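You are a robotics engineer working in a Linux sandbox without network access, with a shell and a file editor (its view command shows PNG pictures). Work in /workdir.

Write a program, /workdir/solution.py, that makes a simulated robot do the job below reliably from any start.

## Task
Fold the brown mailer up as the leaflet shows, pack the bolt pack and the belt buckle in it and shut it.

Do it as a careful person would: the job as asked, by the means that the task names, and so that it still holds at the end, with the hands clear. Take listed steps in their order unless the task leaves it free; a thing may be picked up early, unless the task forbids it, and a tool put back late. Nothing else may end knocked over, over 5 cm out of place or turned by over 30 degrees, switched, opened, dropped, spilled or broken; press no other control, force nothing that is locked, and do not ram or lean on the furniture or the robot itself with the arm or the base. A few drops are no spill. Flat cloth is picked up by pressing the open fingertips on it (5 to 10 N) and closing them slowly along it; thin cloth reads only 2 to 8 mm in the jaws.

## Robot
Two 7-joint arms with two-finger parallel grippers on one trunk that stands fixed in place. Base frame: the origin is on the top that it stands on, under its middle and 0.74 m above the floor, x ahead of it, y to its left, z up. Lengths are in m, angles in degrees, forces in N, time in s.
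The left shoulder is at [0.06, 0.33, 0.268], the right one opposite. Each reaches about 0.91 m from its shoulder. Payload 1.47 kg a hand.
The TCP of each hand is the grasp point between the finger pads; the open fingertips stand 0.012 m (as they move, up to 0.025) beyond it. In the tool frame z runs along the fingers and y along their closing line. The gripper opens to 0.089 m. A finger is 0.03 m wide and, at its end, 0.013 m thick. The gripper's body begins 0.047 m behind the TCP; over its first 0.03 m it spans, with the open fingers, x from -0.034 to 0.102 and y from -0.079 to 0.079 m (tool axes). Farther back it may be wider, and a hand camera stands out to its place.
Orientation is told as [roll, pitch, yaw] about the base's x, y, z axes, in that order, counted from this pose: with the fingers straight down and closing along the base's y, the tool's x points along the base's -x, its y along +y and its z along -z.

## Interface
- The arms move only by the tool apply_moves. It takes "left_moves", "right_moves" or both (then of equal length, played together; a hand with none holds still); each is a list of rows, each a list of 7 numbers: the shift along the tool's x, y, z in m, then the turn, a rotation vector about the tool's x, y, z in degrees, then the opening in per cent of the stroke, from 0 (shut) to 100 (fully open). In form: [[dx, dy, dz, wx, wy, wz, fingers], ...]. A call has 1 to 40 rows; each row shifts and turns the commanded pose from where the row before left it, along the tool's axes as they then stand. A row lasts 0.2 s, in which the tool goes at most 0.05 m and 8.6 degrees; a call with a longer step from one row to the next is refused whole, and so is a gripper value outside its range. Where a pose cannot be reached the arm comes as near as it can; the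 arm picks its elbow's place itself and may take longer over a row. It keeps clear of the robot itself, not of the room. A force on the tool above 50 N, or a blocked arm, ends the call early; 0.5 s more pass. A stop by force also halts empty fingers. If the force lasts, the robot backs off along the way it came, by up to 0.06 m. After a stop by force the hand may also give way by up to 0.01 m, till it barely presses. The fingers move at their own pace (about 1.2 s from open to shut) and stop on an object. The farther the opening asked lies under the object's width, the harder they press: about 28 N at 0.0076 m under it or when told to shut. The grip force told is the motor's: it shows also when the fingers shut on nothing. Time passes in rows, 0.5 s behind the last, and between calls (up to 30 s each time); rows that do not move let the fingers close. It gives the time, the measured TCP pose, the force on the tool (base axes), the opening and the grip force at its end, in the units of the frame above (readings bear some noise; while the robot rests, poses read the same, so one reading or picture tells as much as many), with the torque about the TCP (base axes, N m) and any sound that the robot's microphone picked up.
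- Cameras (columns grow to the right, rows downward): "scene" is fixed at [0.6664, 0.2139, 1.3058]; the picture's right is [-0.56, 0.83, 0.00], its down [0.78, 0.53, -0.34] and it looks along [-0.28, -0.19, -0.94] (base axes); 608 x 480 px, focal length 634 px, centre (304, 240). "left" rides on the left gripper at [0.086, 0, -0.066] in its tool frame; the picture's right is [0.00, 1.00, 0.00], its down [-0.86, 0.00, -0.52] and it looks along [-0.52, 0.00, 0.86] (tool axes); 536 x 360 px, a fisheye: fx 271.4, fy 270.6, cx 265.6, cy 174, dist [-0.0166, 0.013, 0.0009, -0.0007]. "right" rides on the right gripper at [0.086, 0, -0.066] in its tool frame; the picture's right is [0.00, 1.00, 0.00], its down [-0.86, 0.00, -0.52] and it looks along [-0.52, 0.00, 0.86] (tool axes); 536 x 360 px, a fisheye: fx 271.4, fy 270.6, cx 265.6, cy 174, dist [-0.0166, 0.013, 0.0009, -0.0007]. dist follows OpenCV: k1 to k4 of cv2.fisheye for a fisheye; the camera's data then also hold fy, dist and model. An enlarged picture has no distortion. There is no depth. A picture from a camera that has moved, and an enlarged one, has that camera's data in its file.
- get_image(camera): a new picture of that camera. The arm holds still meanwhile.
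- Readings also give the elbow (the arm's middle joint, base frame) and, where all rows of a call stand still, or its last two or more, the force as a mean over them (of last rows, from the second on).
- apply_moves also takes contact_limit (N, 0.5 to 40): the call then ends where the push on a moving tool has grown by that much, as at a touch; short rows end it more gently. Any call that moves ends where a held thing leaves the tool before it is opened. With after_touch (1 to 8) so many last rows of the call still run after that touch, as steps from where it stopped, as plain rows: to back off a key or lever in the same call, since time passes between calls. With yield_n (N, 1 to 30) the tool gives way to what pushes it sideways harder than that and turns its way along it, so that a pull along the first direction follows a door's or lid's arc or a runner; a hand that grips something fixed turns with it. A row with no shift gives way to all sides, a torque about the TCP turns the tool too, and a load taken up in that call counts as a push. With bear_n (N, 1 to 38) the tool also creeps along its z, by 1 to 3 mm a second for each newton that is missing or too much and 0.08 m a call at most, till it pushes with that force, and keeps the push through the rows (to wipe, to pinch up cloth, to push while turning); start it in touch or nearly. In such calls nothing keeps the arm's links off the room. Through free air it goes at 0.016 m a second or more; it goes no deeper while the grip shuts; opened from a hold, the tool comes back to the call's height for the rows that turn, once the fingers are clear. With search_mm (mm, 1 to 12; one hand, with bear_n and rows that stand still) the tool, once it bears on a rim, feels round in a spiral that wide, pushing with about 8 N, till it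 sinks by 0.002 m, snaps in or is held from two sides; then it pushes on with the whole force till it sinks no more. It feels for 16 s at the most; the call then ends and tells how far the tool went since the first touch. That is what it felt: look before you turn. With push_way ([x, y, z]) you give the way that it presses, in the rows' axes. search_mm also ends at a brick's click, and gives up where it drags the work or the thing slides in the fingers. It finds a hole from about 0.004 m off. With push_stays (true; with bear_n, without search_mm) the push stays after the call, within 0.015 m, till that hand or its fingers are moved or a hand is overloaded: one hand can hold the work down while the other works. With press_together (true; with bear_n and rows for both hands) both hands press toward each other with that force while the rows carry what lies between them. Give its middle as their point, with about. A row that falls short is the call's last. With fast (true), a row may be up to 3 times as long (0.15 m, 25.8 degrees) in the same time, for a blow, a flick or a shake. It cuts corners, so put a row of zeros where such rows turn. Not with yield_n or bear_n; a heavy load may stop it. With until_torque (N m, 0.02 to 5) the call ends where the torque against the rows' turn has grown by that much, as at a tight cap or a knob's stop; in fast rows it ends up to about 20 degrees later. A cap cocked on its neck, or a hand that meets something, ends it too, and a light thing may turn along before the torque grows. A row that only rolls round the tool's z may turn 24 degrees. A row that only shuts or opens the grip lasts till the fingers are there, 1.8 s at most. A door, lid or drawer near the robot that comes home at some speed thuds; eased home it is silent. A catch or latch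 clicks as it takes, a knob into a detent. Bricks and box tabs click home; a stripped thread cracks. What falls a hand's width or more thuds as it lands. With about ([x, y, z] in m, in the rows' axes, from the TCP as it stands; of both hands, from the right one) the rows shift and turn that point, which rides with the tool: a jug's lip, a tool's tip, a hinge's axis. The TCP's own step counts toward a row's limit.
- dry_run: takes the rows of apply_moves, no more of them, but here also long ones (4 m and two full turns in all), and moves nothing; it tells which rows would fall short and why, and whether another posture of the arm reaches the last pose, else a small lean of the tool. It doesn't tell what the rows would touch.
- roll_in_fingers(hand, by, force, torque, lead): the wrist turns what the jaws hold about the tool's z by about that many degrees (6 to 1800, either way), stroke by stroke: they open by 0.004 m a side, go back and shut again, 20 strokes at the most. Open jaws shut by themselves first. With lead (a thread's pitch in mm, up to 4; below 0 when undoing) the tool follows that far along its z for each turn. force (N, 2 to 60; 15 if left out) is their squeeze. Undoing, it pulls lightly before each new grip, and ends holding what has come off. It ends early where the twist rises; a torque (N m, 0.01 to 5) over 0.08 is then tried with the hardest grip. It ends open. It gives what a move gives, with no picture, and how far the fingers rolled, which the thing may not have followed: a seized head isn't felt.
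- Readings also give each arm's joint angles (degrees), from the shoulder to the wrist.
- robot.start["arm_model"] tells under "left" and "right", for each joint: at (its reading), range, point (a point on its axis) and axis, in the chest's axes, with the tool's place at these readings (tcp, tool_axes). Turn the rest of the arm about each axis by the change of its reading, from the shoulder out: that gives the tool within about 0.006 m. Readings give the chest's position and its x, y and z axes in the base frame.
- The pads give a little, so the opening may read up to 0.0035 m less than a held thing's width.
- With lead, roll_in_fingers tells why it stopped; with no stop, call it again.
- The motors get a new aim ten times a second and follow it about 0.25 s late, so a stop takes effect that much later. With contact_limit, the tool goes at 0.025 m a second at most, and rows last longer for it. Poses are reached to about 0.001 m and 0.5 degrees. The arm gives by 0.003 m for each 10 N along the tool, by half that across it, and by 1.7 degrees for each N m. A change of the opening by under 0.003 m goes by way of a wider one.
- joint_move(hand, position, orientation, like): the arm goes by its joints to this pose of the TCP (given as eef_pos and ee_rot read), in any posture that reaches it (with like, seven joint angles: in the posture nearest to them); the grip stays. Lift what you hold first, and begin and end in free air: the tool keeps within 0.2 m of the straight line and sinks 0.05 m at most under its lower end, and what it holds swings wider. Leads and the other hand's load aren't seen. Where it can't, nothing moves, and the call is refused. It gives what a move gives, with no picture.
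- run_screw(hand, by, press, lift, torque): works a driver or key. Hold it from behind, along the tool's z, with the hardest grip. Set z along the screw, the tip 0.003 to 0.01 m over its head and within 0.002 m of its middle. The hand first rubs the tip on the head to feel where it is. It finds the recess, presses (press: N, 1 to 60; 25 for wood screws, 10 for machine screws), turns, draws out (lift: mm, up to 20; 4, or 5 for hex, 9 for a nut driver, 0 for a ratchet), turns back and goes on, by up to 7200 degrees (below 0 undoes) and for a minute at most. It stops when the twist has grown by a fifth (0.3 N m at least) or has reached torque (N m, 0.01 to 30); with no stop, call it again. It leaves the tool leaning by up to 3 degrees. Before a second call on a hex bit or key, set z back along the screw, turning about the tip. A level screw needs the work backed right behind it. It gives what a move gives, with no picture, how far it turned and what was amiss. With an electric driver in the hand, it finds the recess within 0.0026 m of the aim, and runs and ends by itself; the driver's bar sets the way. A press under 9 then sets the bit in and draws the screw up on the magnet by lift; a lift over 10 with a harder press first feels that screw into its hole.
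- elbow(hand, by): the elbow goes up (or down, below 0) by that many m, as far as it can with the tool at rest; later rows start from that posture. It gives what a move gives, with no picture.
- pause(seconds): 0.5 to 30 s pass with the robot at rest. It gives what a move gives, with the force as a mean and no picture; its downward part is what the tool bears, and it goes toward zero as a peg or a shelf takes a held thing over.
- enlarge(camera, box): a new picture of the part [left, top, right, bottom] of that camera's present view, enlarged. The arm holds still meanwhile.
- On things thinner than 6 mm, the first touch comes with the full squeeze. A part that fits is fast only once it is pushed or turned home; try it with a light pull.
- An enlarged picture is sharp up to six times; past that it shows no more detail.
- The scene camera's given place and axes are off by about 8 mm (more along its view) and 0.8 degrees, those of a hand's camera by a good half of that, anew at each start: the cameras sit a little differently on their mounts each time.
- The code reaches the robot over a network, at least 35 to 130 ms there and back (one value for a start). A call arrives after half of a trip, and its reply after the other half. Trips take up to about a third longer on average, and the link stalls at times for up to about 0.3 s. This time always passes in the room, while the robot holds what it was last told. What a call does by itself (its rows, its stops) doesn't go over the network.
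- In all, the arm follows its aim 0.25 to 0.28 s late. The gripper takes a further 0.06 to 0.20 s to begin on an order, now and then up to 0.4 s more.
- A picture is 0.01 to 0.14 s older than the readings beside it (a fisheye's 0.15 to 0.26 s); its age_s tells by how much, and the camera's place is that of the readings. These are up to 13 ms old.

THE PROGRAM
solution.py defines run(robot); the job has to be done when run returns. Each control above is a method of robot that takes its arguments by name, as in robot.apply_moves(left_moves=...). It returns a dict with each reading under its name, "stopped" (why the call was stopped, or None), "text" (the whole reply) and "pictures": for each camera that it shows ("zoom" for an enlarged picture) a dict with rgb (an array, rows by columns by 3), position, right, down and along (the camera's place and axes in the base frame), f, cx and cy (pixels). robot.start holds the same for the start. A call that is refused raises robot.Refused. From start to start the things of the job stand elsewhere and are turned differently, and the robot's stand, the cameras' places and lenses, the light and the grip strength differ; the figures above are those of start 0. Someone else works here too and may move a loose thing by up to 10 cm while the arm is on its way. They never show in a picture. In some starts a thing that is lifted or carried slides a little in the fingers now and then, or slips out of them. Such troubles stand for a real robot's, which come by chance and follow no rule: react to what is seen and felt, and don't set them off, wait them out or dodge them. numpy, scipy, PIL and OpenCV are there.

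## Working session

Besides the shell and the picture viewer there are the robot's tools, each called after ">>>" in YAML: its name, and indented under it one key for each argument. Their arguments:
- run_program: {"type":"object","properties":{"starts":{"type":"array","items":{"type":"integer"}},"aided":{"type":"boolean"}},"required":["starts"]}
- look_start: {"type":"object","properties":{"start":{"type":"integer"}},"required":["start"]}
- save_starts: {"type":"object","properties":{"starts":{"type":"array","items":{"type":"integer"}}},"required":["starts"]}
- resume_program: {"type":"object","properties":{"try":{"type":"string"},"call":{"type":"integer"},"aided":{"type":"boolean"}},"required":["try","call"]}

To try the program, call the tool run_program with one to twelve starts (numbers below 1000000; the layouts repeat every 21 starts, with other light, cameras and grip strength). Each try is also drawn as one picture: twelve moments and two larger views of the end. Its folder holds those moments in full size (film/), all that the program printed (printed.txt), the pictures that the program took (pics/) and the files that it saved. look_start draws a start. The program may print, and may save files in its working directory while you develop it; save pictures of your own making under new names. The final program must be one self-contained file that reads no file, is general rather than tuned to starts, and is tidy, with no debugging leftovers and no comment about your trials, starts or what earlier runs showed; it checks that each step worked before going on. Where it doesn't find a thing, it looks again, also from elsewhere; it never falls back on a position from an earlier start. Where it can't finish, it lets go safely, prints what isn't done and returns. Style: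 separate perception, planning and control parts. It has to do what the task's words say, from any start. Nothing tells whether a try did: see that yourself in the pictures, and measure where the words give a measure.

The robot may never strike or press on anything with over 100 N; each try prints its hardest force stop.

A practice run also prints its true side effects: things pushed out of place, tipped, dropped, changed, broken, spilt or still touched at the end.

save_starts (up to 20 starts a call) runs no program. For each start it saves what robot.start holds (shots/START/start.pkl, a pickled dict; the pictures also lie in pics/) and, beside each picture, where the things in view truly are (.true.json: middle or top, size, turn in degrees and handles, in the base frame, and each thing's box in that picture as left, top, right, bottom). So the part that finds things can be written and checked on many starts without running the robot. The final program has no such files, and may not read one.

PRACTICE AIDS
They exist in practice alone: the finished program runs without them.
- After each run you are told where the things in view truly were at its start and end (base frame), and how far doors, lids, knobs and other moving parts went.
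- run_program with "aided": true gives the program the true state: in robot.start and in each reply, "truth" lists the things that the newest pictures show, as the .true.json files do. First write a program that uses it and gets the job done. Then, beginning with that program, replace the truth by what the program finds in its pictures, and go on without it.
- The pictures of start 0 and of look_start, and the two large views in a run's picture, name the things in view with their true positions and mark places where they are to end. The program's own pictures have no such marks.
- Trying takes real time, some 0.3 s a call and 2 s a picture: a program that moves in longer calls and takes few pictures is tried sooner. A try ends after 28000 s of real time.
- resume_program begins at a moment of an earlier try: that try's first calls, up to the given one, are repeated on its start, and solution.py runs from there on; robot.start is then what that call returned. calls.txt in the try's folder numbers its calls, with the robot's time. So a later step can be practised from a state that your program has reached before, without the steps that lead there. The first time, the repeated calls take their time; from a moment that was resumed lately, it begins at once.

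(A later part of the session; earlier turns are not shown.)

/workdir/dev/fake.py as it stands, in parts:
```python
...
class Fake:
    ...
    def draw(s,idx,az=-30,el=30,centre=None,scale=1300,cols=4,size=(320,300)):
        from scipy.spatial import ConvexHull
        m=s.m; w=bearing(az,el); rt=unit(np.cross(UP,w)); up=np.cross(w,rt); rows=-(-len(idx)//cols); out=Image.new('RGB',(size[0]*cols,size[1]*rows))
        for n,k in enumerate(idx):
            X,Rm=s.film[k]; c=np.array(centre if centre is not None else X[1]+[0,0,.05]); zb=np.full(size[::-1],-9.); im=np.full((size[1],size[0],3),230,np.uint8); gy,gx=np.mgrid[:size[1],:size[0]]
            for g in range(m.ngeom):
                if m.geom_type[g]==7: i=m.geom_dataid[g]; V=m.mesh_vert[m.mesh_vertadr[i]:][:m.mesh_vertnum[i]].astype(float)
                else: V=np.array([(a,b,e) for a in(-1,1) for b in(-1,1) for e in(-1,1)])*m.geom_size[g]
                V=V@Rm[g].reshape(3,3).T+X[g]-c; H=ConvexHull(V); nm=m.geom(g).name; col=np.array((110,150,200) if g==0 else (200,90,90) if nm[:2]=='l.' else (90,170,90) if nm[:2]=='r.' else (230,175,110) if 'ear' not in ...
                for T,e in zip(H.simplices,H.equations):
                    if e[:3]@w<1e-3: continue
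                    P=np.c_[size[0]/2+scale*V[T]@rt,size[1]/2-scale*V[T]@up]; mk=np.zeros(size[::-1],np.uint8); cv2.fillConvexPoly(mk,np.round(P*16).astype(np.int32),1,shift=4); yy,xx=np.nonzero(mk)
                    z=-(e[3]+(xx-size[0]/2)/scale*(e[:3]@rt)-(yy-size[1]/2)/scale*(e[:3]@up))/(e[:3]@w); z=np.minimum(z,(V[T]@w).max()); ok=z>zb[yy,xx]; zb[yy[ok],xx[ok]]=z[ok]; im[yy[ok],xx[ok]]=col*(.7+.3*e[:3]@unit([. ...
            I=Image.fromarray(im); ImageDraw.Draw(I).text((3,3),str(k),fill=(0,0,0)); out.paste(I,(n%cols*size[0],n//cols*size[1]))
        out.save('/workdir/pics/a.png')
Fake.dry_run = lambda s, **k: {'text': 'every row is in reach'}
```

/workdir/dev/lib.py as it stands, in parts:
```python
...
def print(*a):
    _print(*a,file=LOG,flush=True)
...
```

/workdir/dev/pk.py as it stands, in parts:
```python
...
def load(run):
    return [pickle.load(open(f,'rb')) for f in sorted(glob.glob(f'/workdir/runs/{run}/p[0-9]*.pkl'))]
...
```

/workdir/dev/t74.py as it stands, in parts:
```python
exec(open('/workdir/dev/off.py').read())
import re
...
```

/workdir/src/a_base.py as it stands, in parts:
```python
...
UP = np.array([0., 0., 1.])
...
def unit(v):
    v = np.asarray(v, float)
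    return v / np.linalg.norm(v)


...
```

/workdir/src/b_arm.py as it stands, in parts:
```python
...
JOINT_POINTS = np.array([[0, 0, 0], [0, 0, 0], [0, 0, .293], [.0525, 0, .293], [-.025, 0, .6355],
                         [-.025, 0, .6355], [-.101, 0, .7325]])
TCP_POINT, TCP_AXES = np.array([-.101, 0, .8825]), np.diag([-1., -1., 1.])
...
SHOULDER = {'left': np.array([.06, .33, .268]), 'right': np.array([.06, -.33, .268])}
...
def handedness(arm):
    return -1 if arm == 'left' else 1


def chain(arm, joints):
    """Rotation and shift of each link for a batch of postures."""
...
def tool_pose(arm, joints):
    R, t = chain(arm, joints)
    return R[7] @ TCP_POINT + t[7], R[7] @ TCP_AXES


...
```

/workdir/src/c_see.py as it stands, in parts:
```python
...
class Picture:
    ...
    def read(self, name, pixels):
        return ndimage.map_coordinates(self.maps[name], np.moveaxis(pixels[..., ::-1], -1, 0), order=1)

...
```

```bash
cd /workdir; cat > dev/t75.py <<'EOF'
exec(open('/workdir/dev/off.py').read())
import matplotlib; matplotlib.use('Agg'); import matplotlib.pyplot as plt
def jac(arm,q):
    R,t=chain(arm,q); tcp=R[7]@TCP_POINT+t[7]
    axes=np.stack([R[i][:,:,1] if i%2 else R[i][:,:,2]*handedness(arm) for i in range(7)],1)
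    lev=tcp[:,None]-np.stack([R[i]@JOINT_POINTS[i]+t[i] for i in range(7)],1)
    return np.concatenate([np.cross(axes,lev),.3*axes],2)[0].T
C=sum((pickle.load(open(f,'rb')) for f in sorted(glob.glob('/workdir/runs/061_start*/moves.pkl'))),[])
fig,ax=plt.subplots(2,6,figsize=(18,7))
for k,c in enumerate(C):
    Q=np.array([q for q,a in c]); T=np.gradient(Q,axis=0); T/=np.linalg.norm(T,axis=1,keepdims=True)
    d=[np.nan if a is None else (T[i]@(a-q) if np.abs(a-q).max()<70 else np.nan) for i,(q,a) in enumerate(c)]
    ax[0,k].plot(np.clip(d,-30,30),'o-'); ax[0,k].axhline(0); ax[0,k].grid()
    R,t=chain('right',Q); e=R[3]@JOINT_POINTS[3]+t[3]; ax[0,k].plot((e[:,2]-.4)*100,'g'); ax[0,k].plot((-e[:,1]-.33)*100,'m')
    ax[1,k].plot(Q); ax[1,k].grid()
    for i,(q,a) in enumerate(c):
        if a is None or np.abs(a-q).max()>=70: print(k,i,q.round(),None if a is None else a.round())
ax[1,0].legend(list('1234567')); plt.tight_layout(); plt.savefig('/workdir/pics/a.png',dpi=75)
EOF
python3 dev/t75.py
```

```text
Traceback (most recent call last):
  File "/workdir/dev/t75.py", line 2, in <module>
    import matplotlib; matplotlib.use('Agg'); import matplotlib.pyplot as plt
    ^^^^^^^^^^^^^^^^^
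ModuleNotFoundError: No module named 'matplotlib'
```

View /workdir/pics/a.png

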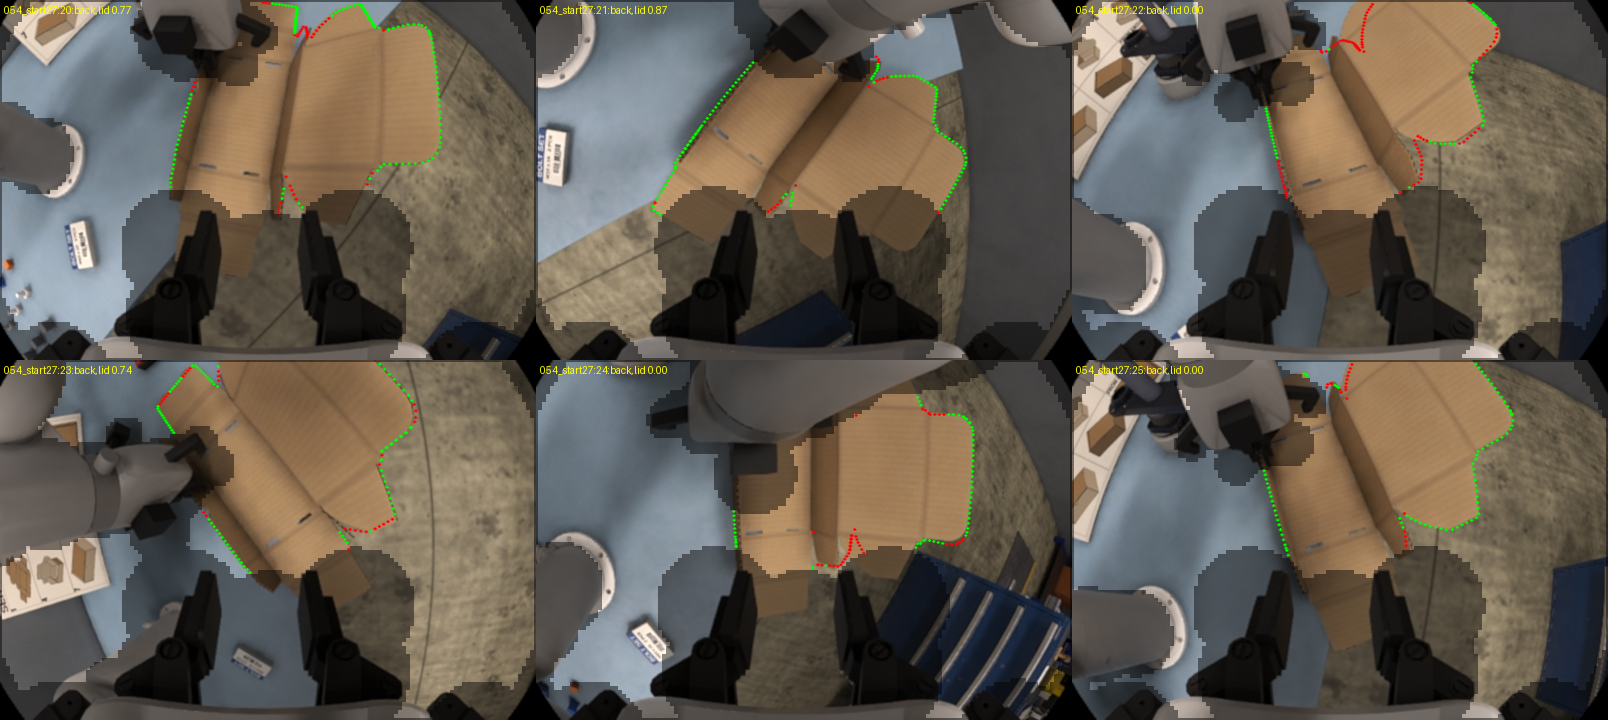

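```bash
cd /workdir; cat > dev/t75.py <<'EOF'
exec(open('/workdir/dev/off.py').read())
I=lambda q:' '.join('%4d'%round(x) for x in q)
C=sum((pickle.load(open(f,'rb')) for f in sorted(glob.glob('/workdir/runs/061_start*/moves.pkl'))),[])
for k,c in enumerate(C):
    Q=np.array([q for q,a in c]); T=np.gradient(Q,axis=0); T/=np.linalg.norm(T,axis=1,keepdims=True)
    d=[np.nan if a is None else (T[i]@(a-q) if np.abs(a-q).max()<70 else 999) for i,(q,a) in enumerate(c)]
    R,t=chain('right',Q); e=R[3]@JOINT_POINTS[3]+t[3]
    print(k,I(Q[0]),'|',I(Q[len(Q)//2]),'|',I(Q[-1])); print('  d ',' '.join('%3.0f'%x for x in d)); print('  ez',' '.join('%3.0f'%x for x in e[:,2]*100)); print('  J2',' '.join('%3.0f'%x for x in Q[:,1]))
EOF
python3 dev/t75.py
```

```text
0 -132    5  171  145  -40   32 -133 |  -57   27  101  141  -66   52 -116 |  -35  105  111  141 -109  125 -113
  d   23  11  12  12   9   6   3   0  -4   3   1  -0  -2  -3  -4  -5   2   2  -9   1 -11
  ez  56  56  56  56  56  56  56  56  56  55  53  52  49  46  43  40  36  32  28  24  21
  J2   5   5   5   6   6   7   9  11  15  20  27  34  42  50  58  66  74  82  90  98 105
1 -127  -77   57  140  122  161   61 |  -58  -24   24  138   77   99   51 |   28  -34  -45  141   56   66   62
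  d   18   6   6   6   5  -2  -4  -6   7   1  -4   4  -5   3   0  -1  -0  -0  -2  -3   1  -3
  ez  36  39  41  44  47  49  51  53  54  55  55  56  56  56  56  56  56  56  55  55  54  53
  J2 -77 -72 -66 -59 -53 -47 -41 -36 -31 -28 -25 -24 -22 -22 -21 -21 -22 -23 -25 -27 -30 -34
2  -29  113 -143   81   48  101   35 |  -28   33  -38   81  -53  104   97 |  -98   60   86   81 -125  156   98
  d   97  87  79  70  59  50  40  30  19   9   1  -1  -2  -2  -2  -1  -2   2  -1  -4  -4  -1  -8  -8  -0  -9  -8 -11  -9 -10 -11 -10
  ez  19  21  22  24  26  29  31  34  36  39  41  43  45  46  48  48  49  49  50  50  50  50  50  49  49  49  48  47  46  44  43  41
  J2 113 110 106 101  96  90  84  78  72  66  60  54  48  44  39  36  33  31  30  29  29  29  30  31  33  35  38  42  46  51  55  60
3 -138 -110   33  118   82  149  -69 |  -55  -23   43  127   17   70  -19 |   62  -32  -56  127  -27   74   19
  d   45  34  22  10  -2  -5  -8   8   4  -0  -4   6   2  -5  -1   1  -5   2  -0   1  -3  -1  -2   1  -1  -3  -5  -5  -7  -4
  ez  21  23  25  28  30  33  37  40  43  46  48  50  52  54  55  55  56  56  56  56  56  56  56  56  56  56  56  55  54  53
  J2 -110 -106 -101 -95 -89 -83 -76 -69 -62 -55 -48 -42 -36 -31 -26 -23 -20 -19 -17 -17 -16 -16 -16 -17 -18 -19 -21 -24 -27 -32
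4   -2   96  143   96 -167  108 -139 |  -26   14   63   91  -73   39 -107 |   86   14  -66   94  -36   22 -124
  d  999 999 120 111 101  91  80  69  58  47  35   6  -1   2   3  -5   2  -2   2   0   0  -1  -2  -3  -4  -3  -3  -7  -7  -6  -5
  ez  28  30  32  34  36  39  41  43  46  48  50  51  53  54  54  55  55  55  55  55  55  55  55  55  55  55  55  55  55  55  55
  J2  96  92  88  83  77  72  66  59  53  47  40  34  28  22  17  14  11  10   9   8   7   7   7   7   7   7   8   9  10  12  14
5    9  103 -137   92  168  139   16 |  -30   20   10   90   40   60    0 |  -52  111  148   87 -102  107   59
  d  999  13  11  11   9   7   4   1   0  -5   7   3  -4   5  -0   4  -5  -1   2  -4  -2  -2  -4  -4  -3  -6  -5  -2  -1  -5  -4  -1  -5  -6  -6  -7  -6  -7  -5 -17 -29 -41 -52 -63 -75
  ez  24  26  27  29  31  33  36  38  40  42  45  46  48  49  50  51  52  52  52  52  53  53  53  52  52  52  52  51  50  50  48  47  45  43  41  39  37  34  32  29  27  25  23  22  21
  J2 103  99  95  91  86  81  76  70  64  58  52  47  41  36  32  28  25  23  22  21  20  20  20  21  22  23  25  28  31  35  40  44  50  55  61  67  72  78  84  89  95  99 104 107 111
```

```bash
cd /workdir; cat > dev/t75.py <<'EOF'
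exec(open('/workdir/dev/off.py').read())
I=lambda q:' '.join('%4d'%round(x) for x in q)
C=sum((pickle.load(open(f,'rb')) for f in sorted(glob.glob('/workdir/runs/061_start*/moves.pkl'))),[])
def info(q):
    R,t=chain('right',q); e=(R[3]@JOINT_POINTS[3]+t[3])[0]; w=(R[5]@JOINT_POINTS[5]+t[5])[0]; p=tool_pose('right',q)[0][0]; s=SHOULDER['right']
    a=unit(w-s); up=unit(UP-a*a[2]); sw=np.degrees(np.arctan2((e-s)@np.cross(a,up),(e-s)@up))
    return 'elbow %s wrist %s tcp %s swivel %.0f'%(e.round(2),w.round(2),p.round(2),sw)
for k,ids in ((0,(0,1,2,18,20)),(1,(0,1)),(2,(0,5,9,10,11,31)),(3,(0,1,2,3,4,29)),(4,(0,1,2,6,10,11,12,30)),(5,(0,1,2,5,37,38,39,40,44))):
    print(k)
    for i in ids: q,a=C[k][i]; print('  ',I(q),'|',I(a),info(a))
EOF
python3 dev/t75.py
```

```text
0
   -132    5  171  145  -40   32 -133 | -116    5  155  144  -42   33 -131 elbow [ 0.09 -0.32  0.56] wrist [ 0.3  -0.14  0.35] tcp [ 0.42 -0.09  0.13] swivel 2
   -124    5  163  145  -41   33 -132 | -116    5  155  144  -42   33 -131 elbow [ 0.09 -0.32  0.56] wrist [ 0.3  -0.14  0.35] tcp [ 0.42 -0.09  0.13] swivel 2
   -115    5  154  144  -42   33 -131 | -107    5  146  144  -43   34 -130 elbow [ 0.09 -0.32  0.56] wrist [ 0.3  -0.14  0.35] tcp [ 0.42 -0.09  0.13] swivel 3
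    -40   90  107  140 -100  111 -110 |  -42   85  106  140  -97  105 -109 elbow [ 0.31 -0.49  0.31] wrist [ 0.33 -0.14  0.36] tcp [ 0.42 -0.09  0.13] swivel 88
    -35  105  111  141 -109  125 -113 |  -38   99  109  140 -104  119 -112 elbow [ 0.32 -0.47  0.24] wrist [ 0.32 -0.14  0.36] tcp [ 0.42 -0.09  0.13] swivel 103
1
   -127  -77   57  140  122  161   61 | -122  -68   57  138  111  154   54 elbow [ 0.24 -0.13  0.4 ] wrist [ 0.31 -0.47  0.47] tcp [ 0.45 -0.28  0.37] swivel -74
   -124  -72   57  139  114  157   56 | -122  -68   57  138  111  154   54 elbow [ 0.24 -0.13  0.4 ] wrist [ 0.31 -0.47  0.47] tcp [ 0.45 -0.28  0.37] swivel -74
2
    -29  113 -143   81   48  101   35 |   -6   68  -91   85  -11   85   72 elbow [ 0.32 -0.41  0.38] wrist [ 0.38 -0.76  0.43] tcp [ 0.14 -0.85  0.38] swivel -75
    -11   90 -111   84   16   86   54 |   -7   64  -88   84  -15   86   75 elbow [ 0.32 -0.41  0.4 ] wrist [ 0.38 -0.76  0.43] tcp [ 0.14 -0.85  0.38] swivel -70
     -7   66  -89   84  -13   85   73 |   -7   61  -85   84  -18   86   77 elbow [ 0.31 -0.41  0.41] wrist [ 0.38 -0.76  0.43] tcp [ 0.14 -0.85  0.38] swivel -66
     -7   60  -83   84  -20   87   78 |   -7   59  -83   84  -20   87   78 elbow [ 0.31 -0.41  0.41] wrist [ 0.38 -0.76  0.44] tcp [ 0.14 -0.85  0.38] swivel -63
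     -9   54  -77   84  -26   89   82 |   -8   54  -78   84  -26   89   82 elbow [ 0.29 -0.42  0.43] wrist [ 0.38 -0.76  0.44] tcp [ 0.14 -0.85  0.38] swivel -56
    -98   60   86   81 -125  156   98 |  -98   56   82   80 -117  152  101 elbow [ 0.08 -0.58  0.43] wrist [ 0.38 -0.76  0.46] tcp [ 0.14 -0.85  0.38] swivel 61
3
   -138 -110   33  118   82  149  -69 | -117  -90   52  120   69  123  -62 elbow [ 0.23 -0.09  0.3 ] wrist [ 0.42 -0.3   0.51] tcp [ 0.45 -0.36  0.26] swivel -109
   -132 -106   39  119   79  142  -68 | -117  -90   52  120   69  123  -62 elbow [ 0.23 -0.09  0.3 ] wrist [ 0.42 -0.3   0.51] tcp [ 0.45 -0.36  0.26] swivel -109
   -126 -101   44  119   75  135  -66 | -117  -90   52  120   69  123  -62 elbow [ 0.23 -0.09  0.3 ] wrist [ 0.42 -0.3   0.51] tcp [ 0.45 -0.36  0.26] swivel -109
   -121  -95   48  120   72  129  -64 | -117  -90   52  120   69  123  -62 elbow [ 0.23 -0.09  0.3 ] wrist [ 0.42 -0.3   0.51] tcp [ 0.45 -0.36  0.26] swivel -109
   -116  -89   52  120   68  122  -62 | -117  -90   52  120   69  123  -62 elbow [ 0.23 -0.09  0.3 ] wrist [ 0.42 -0.3   0.51] tcp [ 0.45 -0.36  0.26] swivel -109
     62  -32  -56  127  -27   74   19 |   59  -30  -54  127  -25   74   18 elbow [ 0.03 -0.46  0.54] wrist [ 0.38 -0.39  0.51] tcp [ 0.45 -0.36  0.26] swivel 31
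4
     -2   96  143   96 -167  108 -139 |  -34   22   79   90  -83   47 -105 elbow [ 0.19 -0.35  0.54] wrist [ 0.45 -0.13  0.58] tcp [ 0.69 -0.05  0.51] swivel 27
     -7   92  138   96 -160  106 -134 |  -34   22   79   90  -83   47 -105 elbow [ 0.19 -0.35  0.54] wrist [ 0.45 -0.13  0.58] tcp [ 0.69 -0.05  0.51] swivel 27
    -11   88  134   95 -152  104 -130 |  -34   22   79   90  -83   47 -105 elbow [ 0.19 -0.35  0.54] wrist [ 0.45 -0.13  0.58] tcp [ 0.69 -0.05  0.51] swivel 27
    -27   66  116   92 -125   87 -114 |  -34   22   79   90  -83   47 -105 elbow [ 0.19 -0.35  0.54] wrist [ 0.45 -0.13  0.58] tcp [ 0.69 -0.05  0.51] swivel 27
    -36   40   97   90 -101   64 -106 |  -34   22   79   90  -83   47 -105 elbow [ 0.19 -0.35  0.54] wrist [ 0.45 -0.13  0.58] tcp [ 0.69 -0.05  0.51] swivel 27
    -36   34   92   90  -95   58 -105 |  -37   30   89   90  -92   55 -105 elbow [ 0.21 -0.38  0.52] wrist [ 0.45 -0.13  0.58] tcp [ 0.68 -0.05  0.51] swivel 39
    -36   28   86   90  -89   52 -105 |  -36   28   86   90  -89   53 -105 elbow [ 0.2  -0.37  0.53] wrist [ 0.45 -0.13  0.58] tcp [ 0.68 -0.05  0.51] swivel 35
     86   14  -66   94  -36   22 -124 |   83   13  -63   94  -38   22 -123 elbow [ 0.12 -0.25  0.55] wrist [ 0.44 -0.12  0.56] tcp [ 0.69 -0.05  0.51] swivel -14
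5
      9  103 -137   92  168  139   16 |   28   43  -77   87   82   90  -14 elbow [ 0.27 -0.28  0.47] wrist [ 0.53 -0.51  0.49] tcp [ 0.69 -0.45  0.3 ] swivel -47
     13   99 -133   92  159  137   11 |   16   95 -128   91  150  135    5 elbow [ 0.35 -0.29  0.27] wrist [ 0.52 -0.52  0.48] tcp [ 0.69 -0.45  0.3 ] swivel -122
     16   95 -128   91  151  135    6 |   19   92 -124   90  144  133    2 elbow [ 0.35 -0.28  0.29] wrist [ 0.52 -0.52  0.48] tcp [ 0.69 -0.45  0.3 ] swivel -116
     24   81 -115   89  127  125   -6 |   25   78 -112   88  123  122   -8 elbow [ 0.34 -0.25  0.35] wrist [ 0.53 -0.51  0.49] tcp [ 0.69 -0.45  0.3 ] swivel -97
    -75   78  105   88  -57   70   54 |  -76   75  102   89  -53   67   52 elbow [ 0.18 -0.59  0.36] wrist [ 0.52 -0.57  0.45] tcp [ 0.69 -0.45  0.3 ] swivel 87
    -73   84  110   88  -64   75   56 |  -74   82  108   88  -61   73   55 elbow [ 0.19 -0.59  0.33] wrist [ 0.52 -0.58  0.44] tcp [ 0.69 -0.45  0.3 ] swivel 96
    -71   89  116   87  -71   80   58 |  -74   81  108   88  -61   73   55 elbow [ 0.19 -0.59  0.33] wrist [ 0.52 -0.58  0.44] tcp [ 0.69 -0.45  0.3 ] swivel 96
    -68   95  122   87  -77   85   59 |  -74   81  108   88  -61   73   55 elbow [ 0.19 -0.59  0.33] wrist [ 0.52 -0.58  0.44] tcp [ 0.69 -0.45  0.3 ] swivel 96
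    -52  111  148   87 -102  107   59 |  -74   81  108   88  -61   73   55 elbow [ 0.19 -0.59  0.33] wrist [ 0.52 -0.58  0.44] tcp [ 0.69 -0.45  0.3 ] swivel 96
```

```bash
cd /workdir
awk '/STEP 15/,/STEP 16/' runs/055_start45/log.txt | grep -v "   fit" | cut -c1-250 | head -50; awk '$2>800 && $2<835' runs/055_start45/calls.txt | tr '\n' ';'
```

```text
STEP 15 packing the belt buckle t743 
  t746 r prepare park<find_item [-16 -17  20 126   6  70   2]
  t749 l prepare pictures<find_item [   2  -41   26  148   18   95 -133]
 SEEN p38 belt buckle [ 0.1172  0.2313 22.1547] 0.0 err [3.2 1.3 0.2] 
  t766 l prepare park<prepare_past [-65 -28  51 126  22  75 -24]
  t776 r _predicting<go_to  F[0 0 1] w0.0000 M0.264,-0.074,-60  
  t776 r prepare prepare_past<shove [  15   47   74  127  -91   26 -107]
   STOP stopped in row 18 (right hand): the force on the tool changed by as much as was asked; the commanded pose now lies on the row's line, as far along as the tool g
  t781 r _predicting<shove  F[0 1 1] w0.0000 M0.264,-0.074,-60  True
  t785 r _predicting<shove  F[-1  1  0] w0.0000 buckle[0.177, 0.223, 0.011]y73t0 M0.264,-0.074,-60  
  t788 r _predicting<shove  F[ 1 -1  1] w0.0000 buckle[0.178, 0.223, 0.011]y73t0 M0.264,-0.074,-60  
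  t791 r prepare park<shove [ -83   57  119  122  -47   93 -131]
  t792 r prepare pictures<find_mailer [ -74   72  113  126  -31   88 -135]
 SEEN p39 [  0.2644  -0.0726 -60.574 ] err [ 0.4  1.4 -0.6] fw=90/90 bw=85/85 l=-33/-33 tf=59/60 rfe=90/90 rbe=90/90 row=90/90 rwt=90/87 riw=90/93 lfe=90/? lbe=90/? low=90/? lwt=90/92 liw=90/? llw=104/103 
  t795 r prepare park<find_item [ -83   58  119  122  -48   94 -131]
  t798 l prepare pictures<find_item [ -18  -31   30  141   19   91 -127]
 SEEN p40 belt buckle [ 0.1793  0.2252 73.2933] 0.0 err [1.3 2.2 0.3] 
  t806 l prepare park<prepare_past [-45 -24  45 126  17  73  -8]
  t816 r _predicting<go_to  F[-1  1  0] w0.0737 M0.264,-0.074,-60  
   DRY 24 [  5.  62.  88. 120. -83.  62.  54.] right hand would fall short: row 2, 5 (row 2: the arm would meet the other arm; short by 0.022 m and 0.0 degrees; another posture of the arm reaches the last pose)
  t816 r prepare prepare_past<hover [  5  62  88 120 -83  62  54]
   DRY 24 [  5.  62.  88. 120. -83.  62.  54.] right hand would fall short: row 2, 5 (row 2: the arm would meet the other arm; short by 0.051 m and 0.0 degrees; another posture of the arm reaches the last pose)
   STOP stopped (left hand): the arm was blocked (upper arm on something outside); the commanded pose is now the measured one
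  t831 l prepare park<prepare_past the left arm was stopped on its way: stopped (left hand): the arm was blocked (upper arm on something outside); the commanded pose is now the measured one
TROUBLE Trouble('the left arm was stopped on its way: stopped (left hand): the arm was blocked (upper arm on something outside); the commanded pose is now the measured one')
  t836 r prepare pictures<find_mailer [-86  55 138 139 -28  79 148]
 SEEN p42 [  0.2649  -0.0727 -60.6231] err [ 0.9  1.3 -0.6] fw=90/90 bw=85/85 l=-32/-33 tf=58/60 rfe=90/90 rbe=90/90 row=90/90 rwt=90/87 riw=90/93 lfe=90/? lbe=90/? low=90/? lwt=90/92 liw=90/? llw=106/103 
STEP 15 packing the belt buckle t837 
  t840 r prepare park<find_item [-77  67 120 122 -54 101  55]
  t842 l prepare pictures<find_item [ -4 -56  55 142  22  93  74]
 SEEN p43 belt buckle [ 0.1797  0.2255 73.8025] 0.0 err [1.7 2.5 0.8] 
  t850 l prepare park<prepare_past [-45 -24  44 126  17  72  -8]
   DRY 24 [  5.  58.  85. 120. -80.  58.  54.] right hand would fall short: row 3, 5 (row 3: the arm would meet the other arm; short by 0.023 m and 0.0 degrees; another posture of the arm reaches the last pose)
  t857 r prepare prepare_past<hover [  5  58  85 120 -80  58  54]
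   DRY 24 [  5.  58.  85. 120. -80.  58.  54.] right hand would fall short: row 3, 5 (row 3: the arm would meet the other arm; short by 0.035 m and 0.0 degrees; another posture of the arm reaches the last pose)
  t877 l prepare park<prepare_past [  53   22  -61   94 -160  -76  -11]
  t884 r prepare prepare_past<hover [   5   62   88  120  -83   62 -125]
  t887 r _predicting<carry  F[1 0 0] w0.0737 M0.264,-0.074,-60  
  t889 r _predicting<reach  F[0 0 1] w0.0737 M0.264,-0.074,-60  
  t891 r _predicting<carry  F[ 0 -1  0] w0.0461 M0.264,-0.074,-60  
  t895 r _predicting<carry  F[ 0  0 -2] w0.0461 buckle[0.255, 0.197, 0.045]y12t0 M0.264,-0.074,-60  
  t898 r _predicting<carry  F[-1 -1 -2] w0.0461 buckle[0.254, 0.198, 0.014]y12t0 M0.264,-0.074,-60  
  t899 r _predicting<carry  F[ 1  0 -3] w0.0461 M0.264,-0.074,-60  
  t900 r _predicting<carry  F[-1  0 -1] w0.0534 buckle[0.254, 0.197, 0.011]y12t0 M0.264,-0.074,-60  
  t902 r _predicting<carry  F[ 0 -1  0] w0.0534 M0.264,-0.074,-60  
  t906 r prepare park<carry [ -68   79  124  120  -62  112 -120]
  t907 r prepare pictures<find_mailer [ -64   91  119  124  -44  101 -121]
 SEEN p46 [  0.2646  -0.0726 -60.5577] err [ 0.6  1.4 -0.6] fw=90/90 bw=85/85 l=-32/-33 tf=58/60 rfe=90/90 rbe=90/90 row=90/90 rwt=90/87 riw=90/93 lfe=90/? lbe=90/? low=90/? lwt=90/92 liw=90/? llw=104/103 
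  t910 r prepare park<find_item [ -71   75  123  120  -59  109 -121]
  t924 l prepare pictures<find_item [  3 -53  24 152  19  79 -20]
377 805.7 s joint_move;378 812.4 s joint_move;379 813.9 s joint_move;380 815.7 s apply_moves;381 815.8 s dry_run;382 817.0 s pause;383 817.0 s get_image;384 817.2 s dry_run;385 827.8 s joint_move;386 831.4 s joint_move;387 833.6 s joint_move;
```

```bash
cd /workdir; cat > dev/t76.py <<'EOF'
exec(open('/workdir/dev/off.py').read())
I=lambda q:' '.join('%4d'%round(x) for x in q)
C=sum((pickle.load(open(f,'rb')) for f in sorted(glob.glob('/workdir/runs/061_start*/moves.pkl'))),[])
acc=[a for c in C for q,a in c if a is not None]
for f in glob.glob('/workdir/runs/058_start*/moves.pkl'): acc+=[d['after'] for d in pickle.load(open(f,'rb')) if d['after'] is not None]
acc=np.array(acc)
COM=[(2,[0,.03,.12],1.7),(3,[.04,0,.27],1.5),(4,[0,-.03,.38],1.6),(5,[-.025,-.02,.56],1.2),(6,[-.09,0,.64],1.2),(7,[-.101,0,.79],1.1)]
def feats(Q,load=0):
    R,t=chain('right',Q); ax=[R[i][:,:,1] if i%2 else R[i][:,:,2] for i in range(7)]; P=[R[i]@JOINT_POINTS[i]+t[i] for i in range(7)]
    tau=np.zeros((len(Q),7))
    for l,c,m in COM+[(7,TCP_POINT,load)]:
        x=R[l]@np.array(c)+t[l]
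        for j in range(l): tau[:,j]+=np.cross(ax[j],x-P[j])[:,2]*m*9.81
    return np.abs(tau)
for load in (0,1.5):
    A=feats(acc,load); print('accepted max',A.max(0).round(1),'99%',np.percentile(A,97,axis=0).round(1))
    for k,ids in ((2,(0,5,8,10)),(3,(0,3)),(4,(0,5,10,11,12)),(5,(0,1,38,39,44))):
        for i in ids: q,a=C[k][i]; print(k,I(q),'dev %3.0f'%np.abs(a-q).max(),feats(q[None],load)[0].round(1))
EOF
python3 dev/t76.py
```

```text
accepted max [ 0.  34.9 16.8 15.   2.3  2.3  0. ] 99% [ 0.  33.  15.2 14.8  2.   2.3  0. ]
2  -29  113 -143   81   48  101   35 dev  58 [ 0.  27.5  9.6  8.   1.5  1.4  0. ]
2  -11   90 -111   84   16   86   54 dev  31 [ 0.  23.9 15.7  1.2  1.5  0.9  0. ]
2   -7   72  -95   85   -6   84   68 dev  11 [ 0.  22.  16.   4.   1.6  0.5  0. ]
2   -7   60  -83   84  -20   87   78 dev   1 [ 0.  21.1 14.6  7.2  1.7  0.2  0. ]
3 -138 -110   33  118   82  149  -69 dev  26 [ 0.  20.5  9.   1.6  0.1  1.6  0. ]
3 -121  -95   48  120   72  129  -64 dev   6 [ 0.  17.4 12.4  1.5  0.2  1.6  0. ]
4   -2   96  143   96 -167  108 -139 dev  84 [ 0.  26.1 10.7  4.8  1.3  1.9  0. ]
4  -23   72  120   93 -132   92 -117 dev  50 [ 0.  21.2 14.9  2.4  1.5  1.4  0. ]
4  -36   40   97   90 -101   64 -106 dev  18 [ 0.  15.  11.4 10.7  0.9  1.1  0. ]
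4  -36   34   92   90  -95   58 -105 dev   3 [ 0.  13.9  9.8 12.   0.7  1.1  0. ]
4  -36   28   86   90  -89   52 -105 dev   0 [ 0.  13.1  8.2 13.   0.5  1.1  0. ]
5    9  103 -137   92  168  139   16 dev  86 [ 0.  27.7 10.5  6.5  1.3  1.6  0. ]
5   13   99 -133   92  159  137   11 dev   9 [ 0.  27.2 11.6  5.5  1.4  1.5  0. ]
5  -73   84  110   88  -64   75   56 dev   3 [ 0.  23.7 16.7  0.2  0.2  2.2  0. ]
5  -71   89  116   87  -71   80   58 dev  10 [ 0.  24.5 16.2  1.5  0.2  2.2  0. ]
5  -52  111  148   87 -102  107   59 dev  41 [ 0.  28.3  9.9  8.5  0.5  2.2  0. ]
accepted max [ 0.  47.4 25.2 23.7  5.7  6.   0. ] 99% [ 0.  44.9 22.2 23.3  5.3  5.8  0. ]
2  -29  113 -143   81   48  101   35 dev  58 [ 0.  32.3 15.1  9.8  4.3  4.   0. ]
2  -11   90 -111   84   16   86   54 dev  31 [ 0.  26.6 22.9  0.6  4.7  2.5  0. ]
2   -7   72  -95   85   -6   84   68 dev  11 [ 0.  24.1 23.   6.2  5.   1.2  0. ]
2   -7   60  -83   84  -20   87   78 dev   1 [ 0.  23.3 20.9 10.4  5.2  0.3  0. ]
3 -138 -110   33  118   82  149  -69 dev  26 [ 0.  24.5 13.   2.1  0.1  2.7  0. ]
3 -121  -95   48  120   72  129  -64 dev   6 [ 0.  20.  17.6  2.4  0.2  2.7  0. ]
4   -2   96  143   96 -167  108 -139 dev  84 [ 0.  35.1 15.1  8.8  3.4  4.9  0. ]
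4  -23   72  120   93 -132   92 -117 dev  50 [ 0.  28.  21.9  2.8  4.4  3.5  0. ]
4  -36   40   97   90 -101   64 -106 dev  18 [ 0.  20.1 16.9 16.4  3.3  2.6  0. ]
4  -36   34   92   90  -95   58 -105 dev   3 [ 0.  18.9 14.7 18.5  2.8  2.5  0. ]
4  -36   28   86   90  -89   52 -105 dev   0 [ 0.  18.1 12.2 20.3  2.4  2.5  0. ]
5    9  103 -137   92  168  139   16 dev  86 [ 0.  36.6 13.6 10.2  3.3  3.2  0. ]
5   13   99 -133   92  159  137   11 dev   9 [ 0.  35.8 15.3  8.8  3.4  3.   0. ]
5  -73   84  110   88  -64   75   56 dev   3 [ 0.  28.  25.   1.   1.2  5.1  0. ]
5  -71   89  116   87  -71   80   58 dev  10 [ 0.  29.1 24.4  1.6  1.3  5.1  0. ]
5  -52  111  148   87 -102  107   59 dev  41 [ 0.  35.4 15.7 11.9  1.6  5.2  0. ]
```

```bash
cd /workdir; for d in runs/055_start*; do echo $d $(grep -c DRY $d/log.txt) $(tail -1 $d/calls.txt); grep DRY $d/log.txt | sed 's/hand would fall short: //; s/the arm would //; s/another posture of the arm reaches the last pose/AP/; s/ and 0.0 degrees//' | cut -c7-170 | head -7; done; grep -c DEV runs/055_start*/log.txt | tr '\n' ' '; grep -h NEAR runs/055_start*/log.txt | sort | head -20
```

```text
runs/055_start42 0 470 969.1 s joint_move
runs/055_start43 0 491 990.1 s joint_move
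runs/055_start45 4 521 1114.4 s joint_move
 24 [  5.  62.  88. 120. -83.  62.  54.] right row 2, 5 (row 2: meet the other arm; short by 0.022 m; AP)
 24 [  5.  62.  88. 120. -83.  62.  54.] right row 2, 5 (row 2: meet the other arm; short by 0.051 m; AP)
 24 [  5.  58.  85. 120. -80.  58.  54.] right row 3, 5 (row 3: meet the other arm; short by 0.023 m; AP)
 24 [  5.  58.  85. 120. -80.  58.  54.] right row 3, 5 (row 3: meet the other arm; short by 0.035 m; AP)
runs/055_start48 0 497 1043.6 s joint_move
runs/055_start49 29 550 1184.9 s joint_move
 24 [-69. -19. 151. 126.  79.  10. 103.] right row 3, 4, 5 (row 3: meet the robot's body; short by 0.016 m; AP)
 24 [  -0.   60.   80.  126.  -98.   38. -131.] right row 3, 4, 5 (row 3: meet the robot's body; short by 0.016 m; AP)
 24 [  -3.   79.   88.  127. -106.   55. -135.] right row 3, 4, 5 (row 3: meet the robot's body; short by 0.016 m; AP)
 24 [   6.   42.   68.  125.  -88.   21. -130.] right row 3, 4, 5 (row 3: meet the robot's body; short by 0.016 m; AP)
 24 [ 22.  61.  84. 114.  85. -51.  58.] right row 3, 4, 5, 24 (row 3: meet the robot's body; short by 0.016 m; AP)
 24 [ 30.  40.  66. 114. 101. -31.  57.] right row 3, 4, 5, 24 (row 3: meet the robot's body; short by 0.016 m; AP)
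 24 [ 95.  17. -12. 127.  72.   5. -73.] right row 3, 4, 5 (row 3: meet the robot's body; short by 0.016 m; AP)
runs/055_start50 0 472 960.6 s joint_move
runs/055_start54 0 497 1031.8 s joint_move
runs/055_start56 0 448 954.6 s joint_move
runs/055_start58 0 477 965.4 s joint_move
runs/055_start60 8 533 1146.4 s joint_move
 24 [ 66.  48. -13.  91. -91. -45.  58.] right row 3, 4, 5 (row 3: meet the robot's body; short by 0.013 m; AP)
 24 [-96. -55. 140.  91. -76. -60.  61.] right row 3, 4, 5 (row 3: meet the robot's body; short by 0.012 m; AP)
 24 [  46.   49.   15.   90. -109.  -32.   64.] right row 3, 4, 5, 6, 7, 8, 9 (row 3: meet the robot's body; short by 0.015 m; AP)
 24 [-20. -16.  64. 157. -11.  74. 154.] left row 3, 4, 5 (row 3: meet the robot's body; short by 0.013 m; AP)
 24 [ -4. -10.  47. 156. -16.  76. 160.] left row 3, 4, 5 (row 3: meet the robot's body; short by 0.013 m; AP)
 24 [ 25.  -7.  17. 156. -20.  77. 164.] left row 3, 4, 5 (row 3: meet the robot's body; short by 0.013 m; AP)
 24 [ -1.  41.  53. 138. 140. -79.  21.] left row 3, 4, 5, 6 (row 3: meet the robot's body; short by 0.013 m; AP)
runs/055_start61 0 460 919.1 s joint_move
runs/055_start62 0 156 264.2 s get_image
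runs/055_start42/log.txt:2 runs/055_start43/log.txt:2 runs/055_start45/log.txt:3 runs/055_start48/log.txt:2 runs/055_start49/log.txt:0 runs/055_start50/log.txt:1 runs/055_start54/log.txt:0 runs/055_start56/log.txt:1 runs/055_start58/log.txt:0 runs/055_start60/log.txt:0 runs/055_start61/log.txt:0 runs/055_start62/log.txt:0 
```

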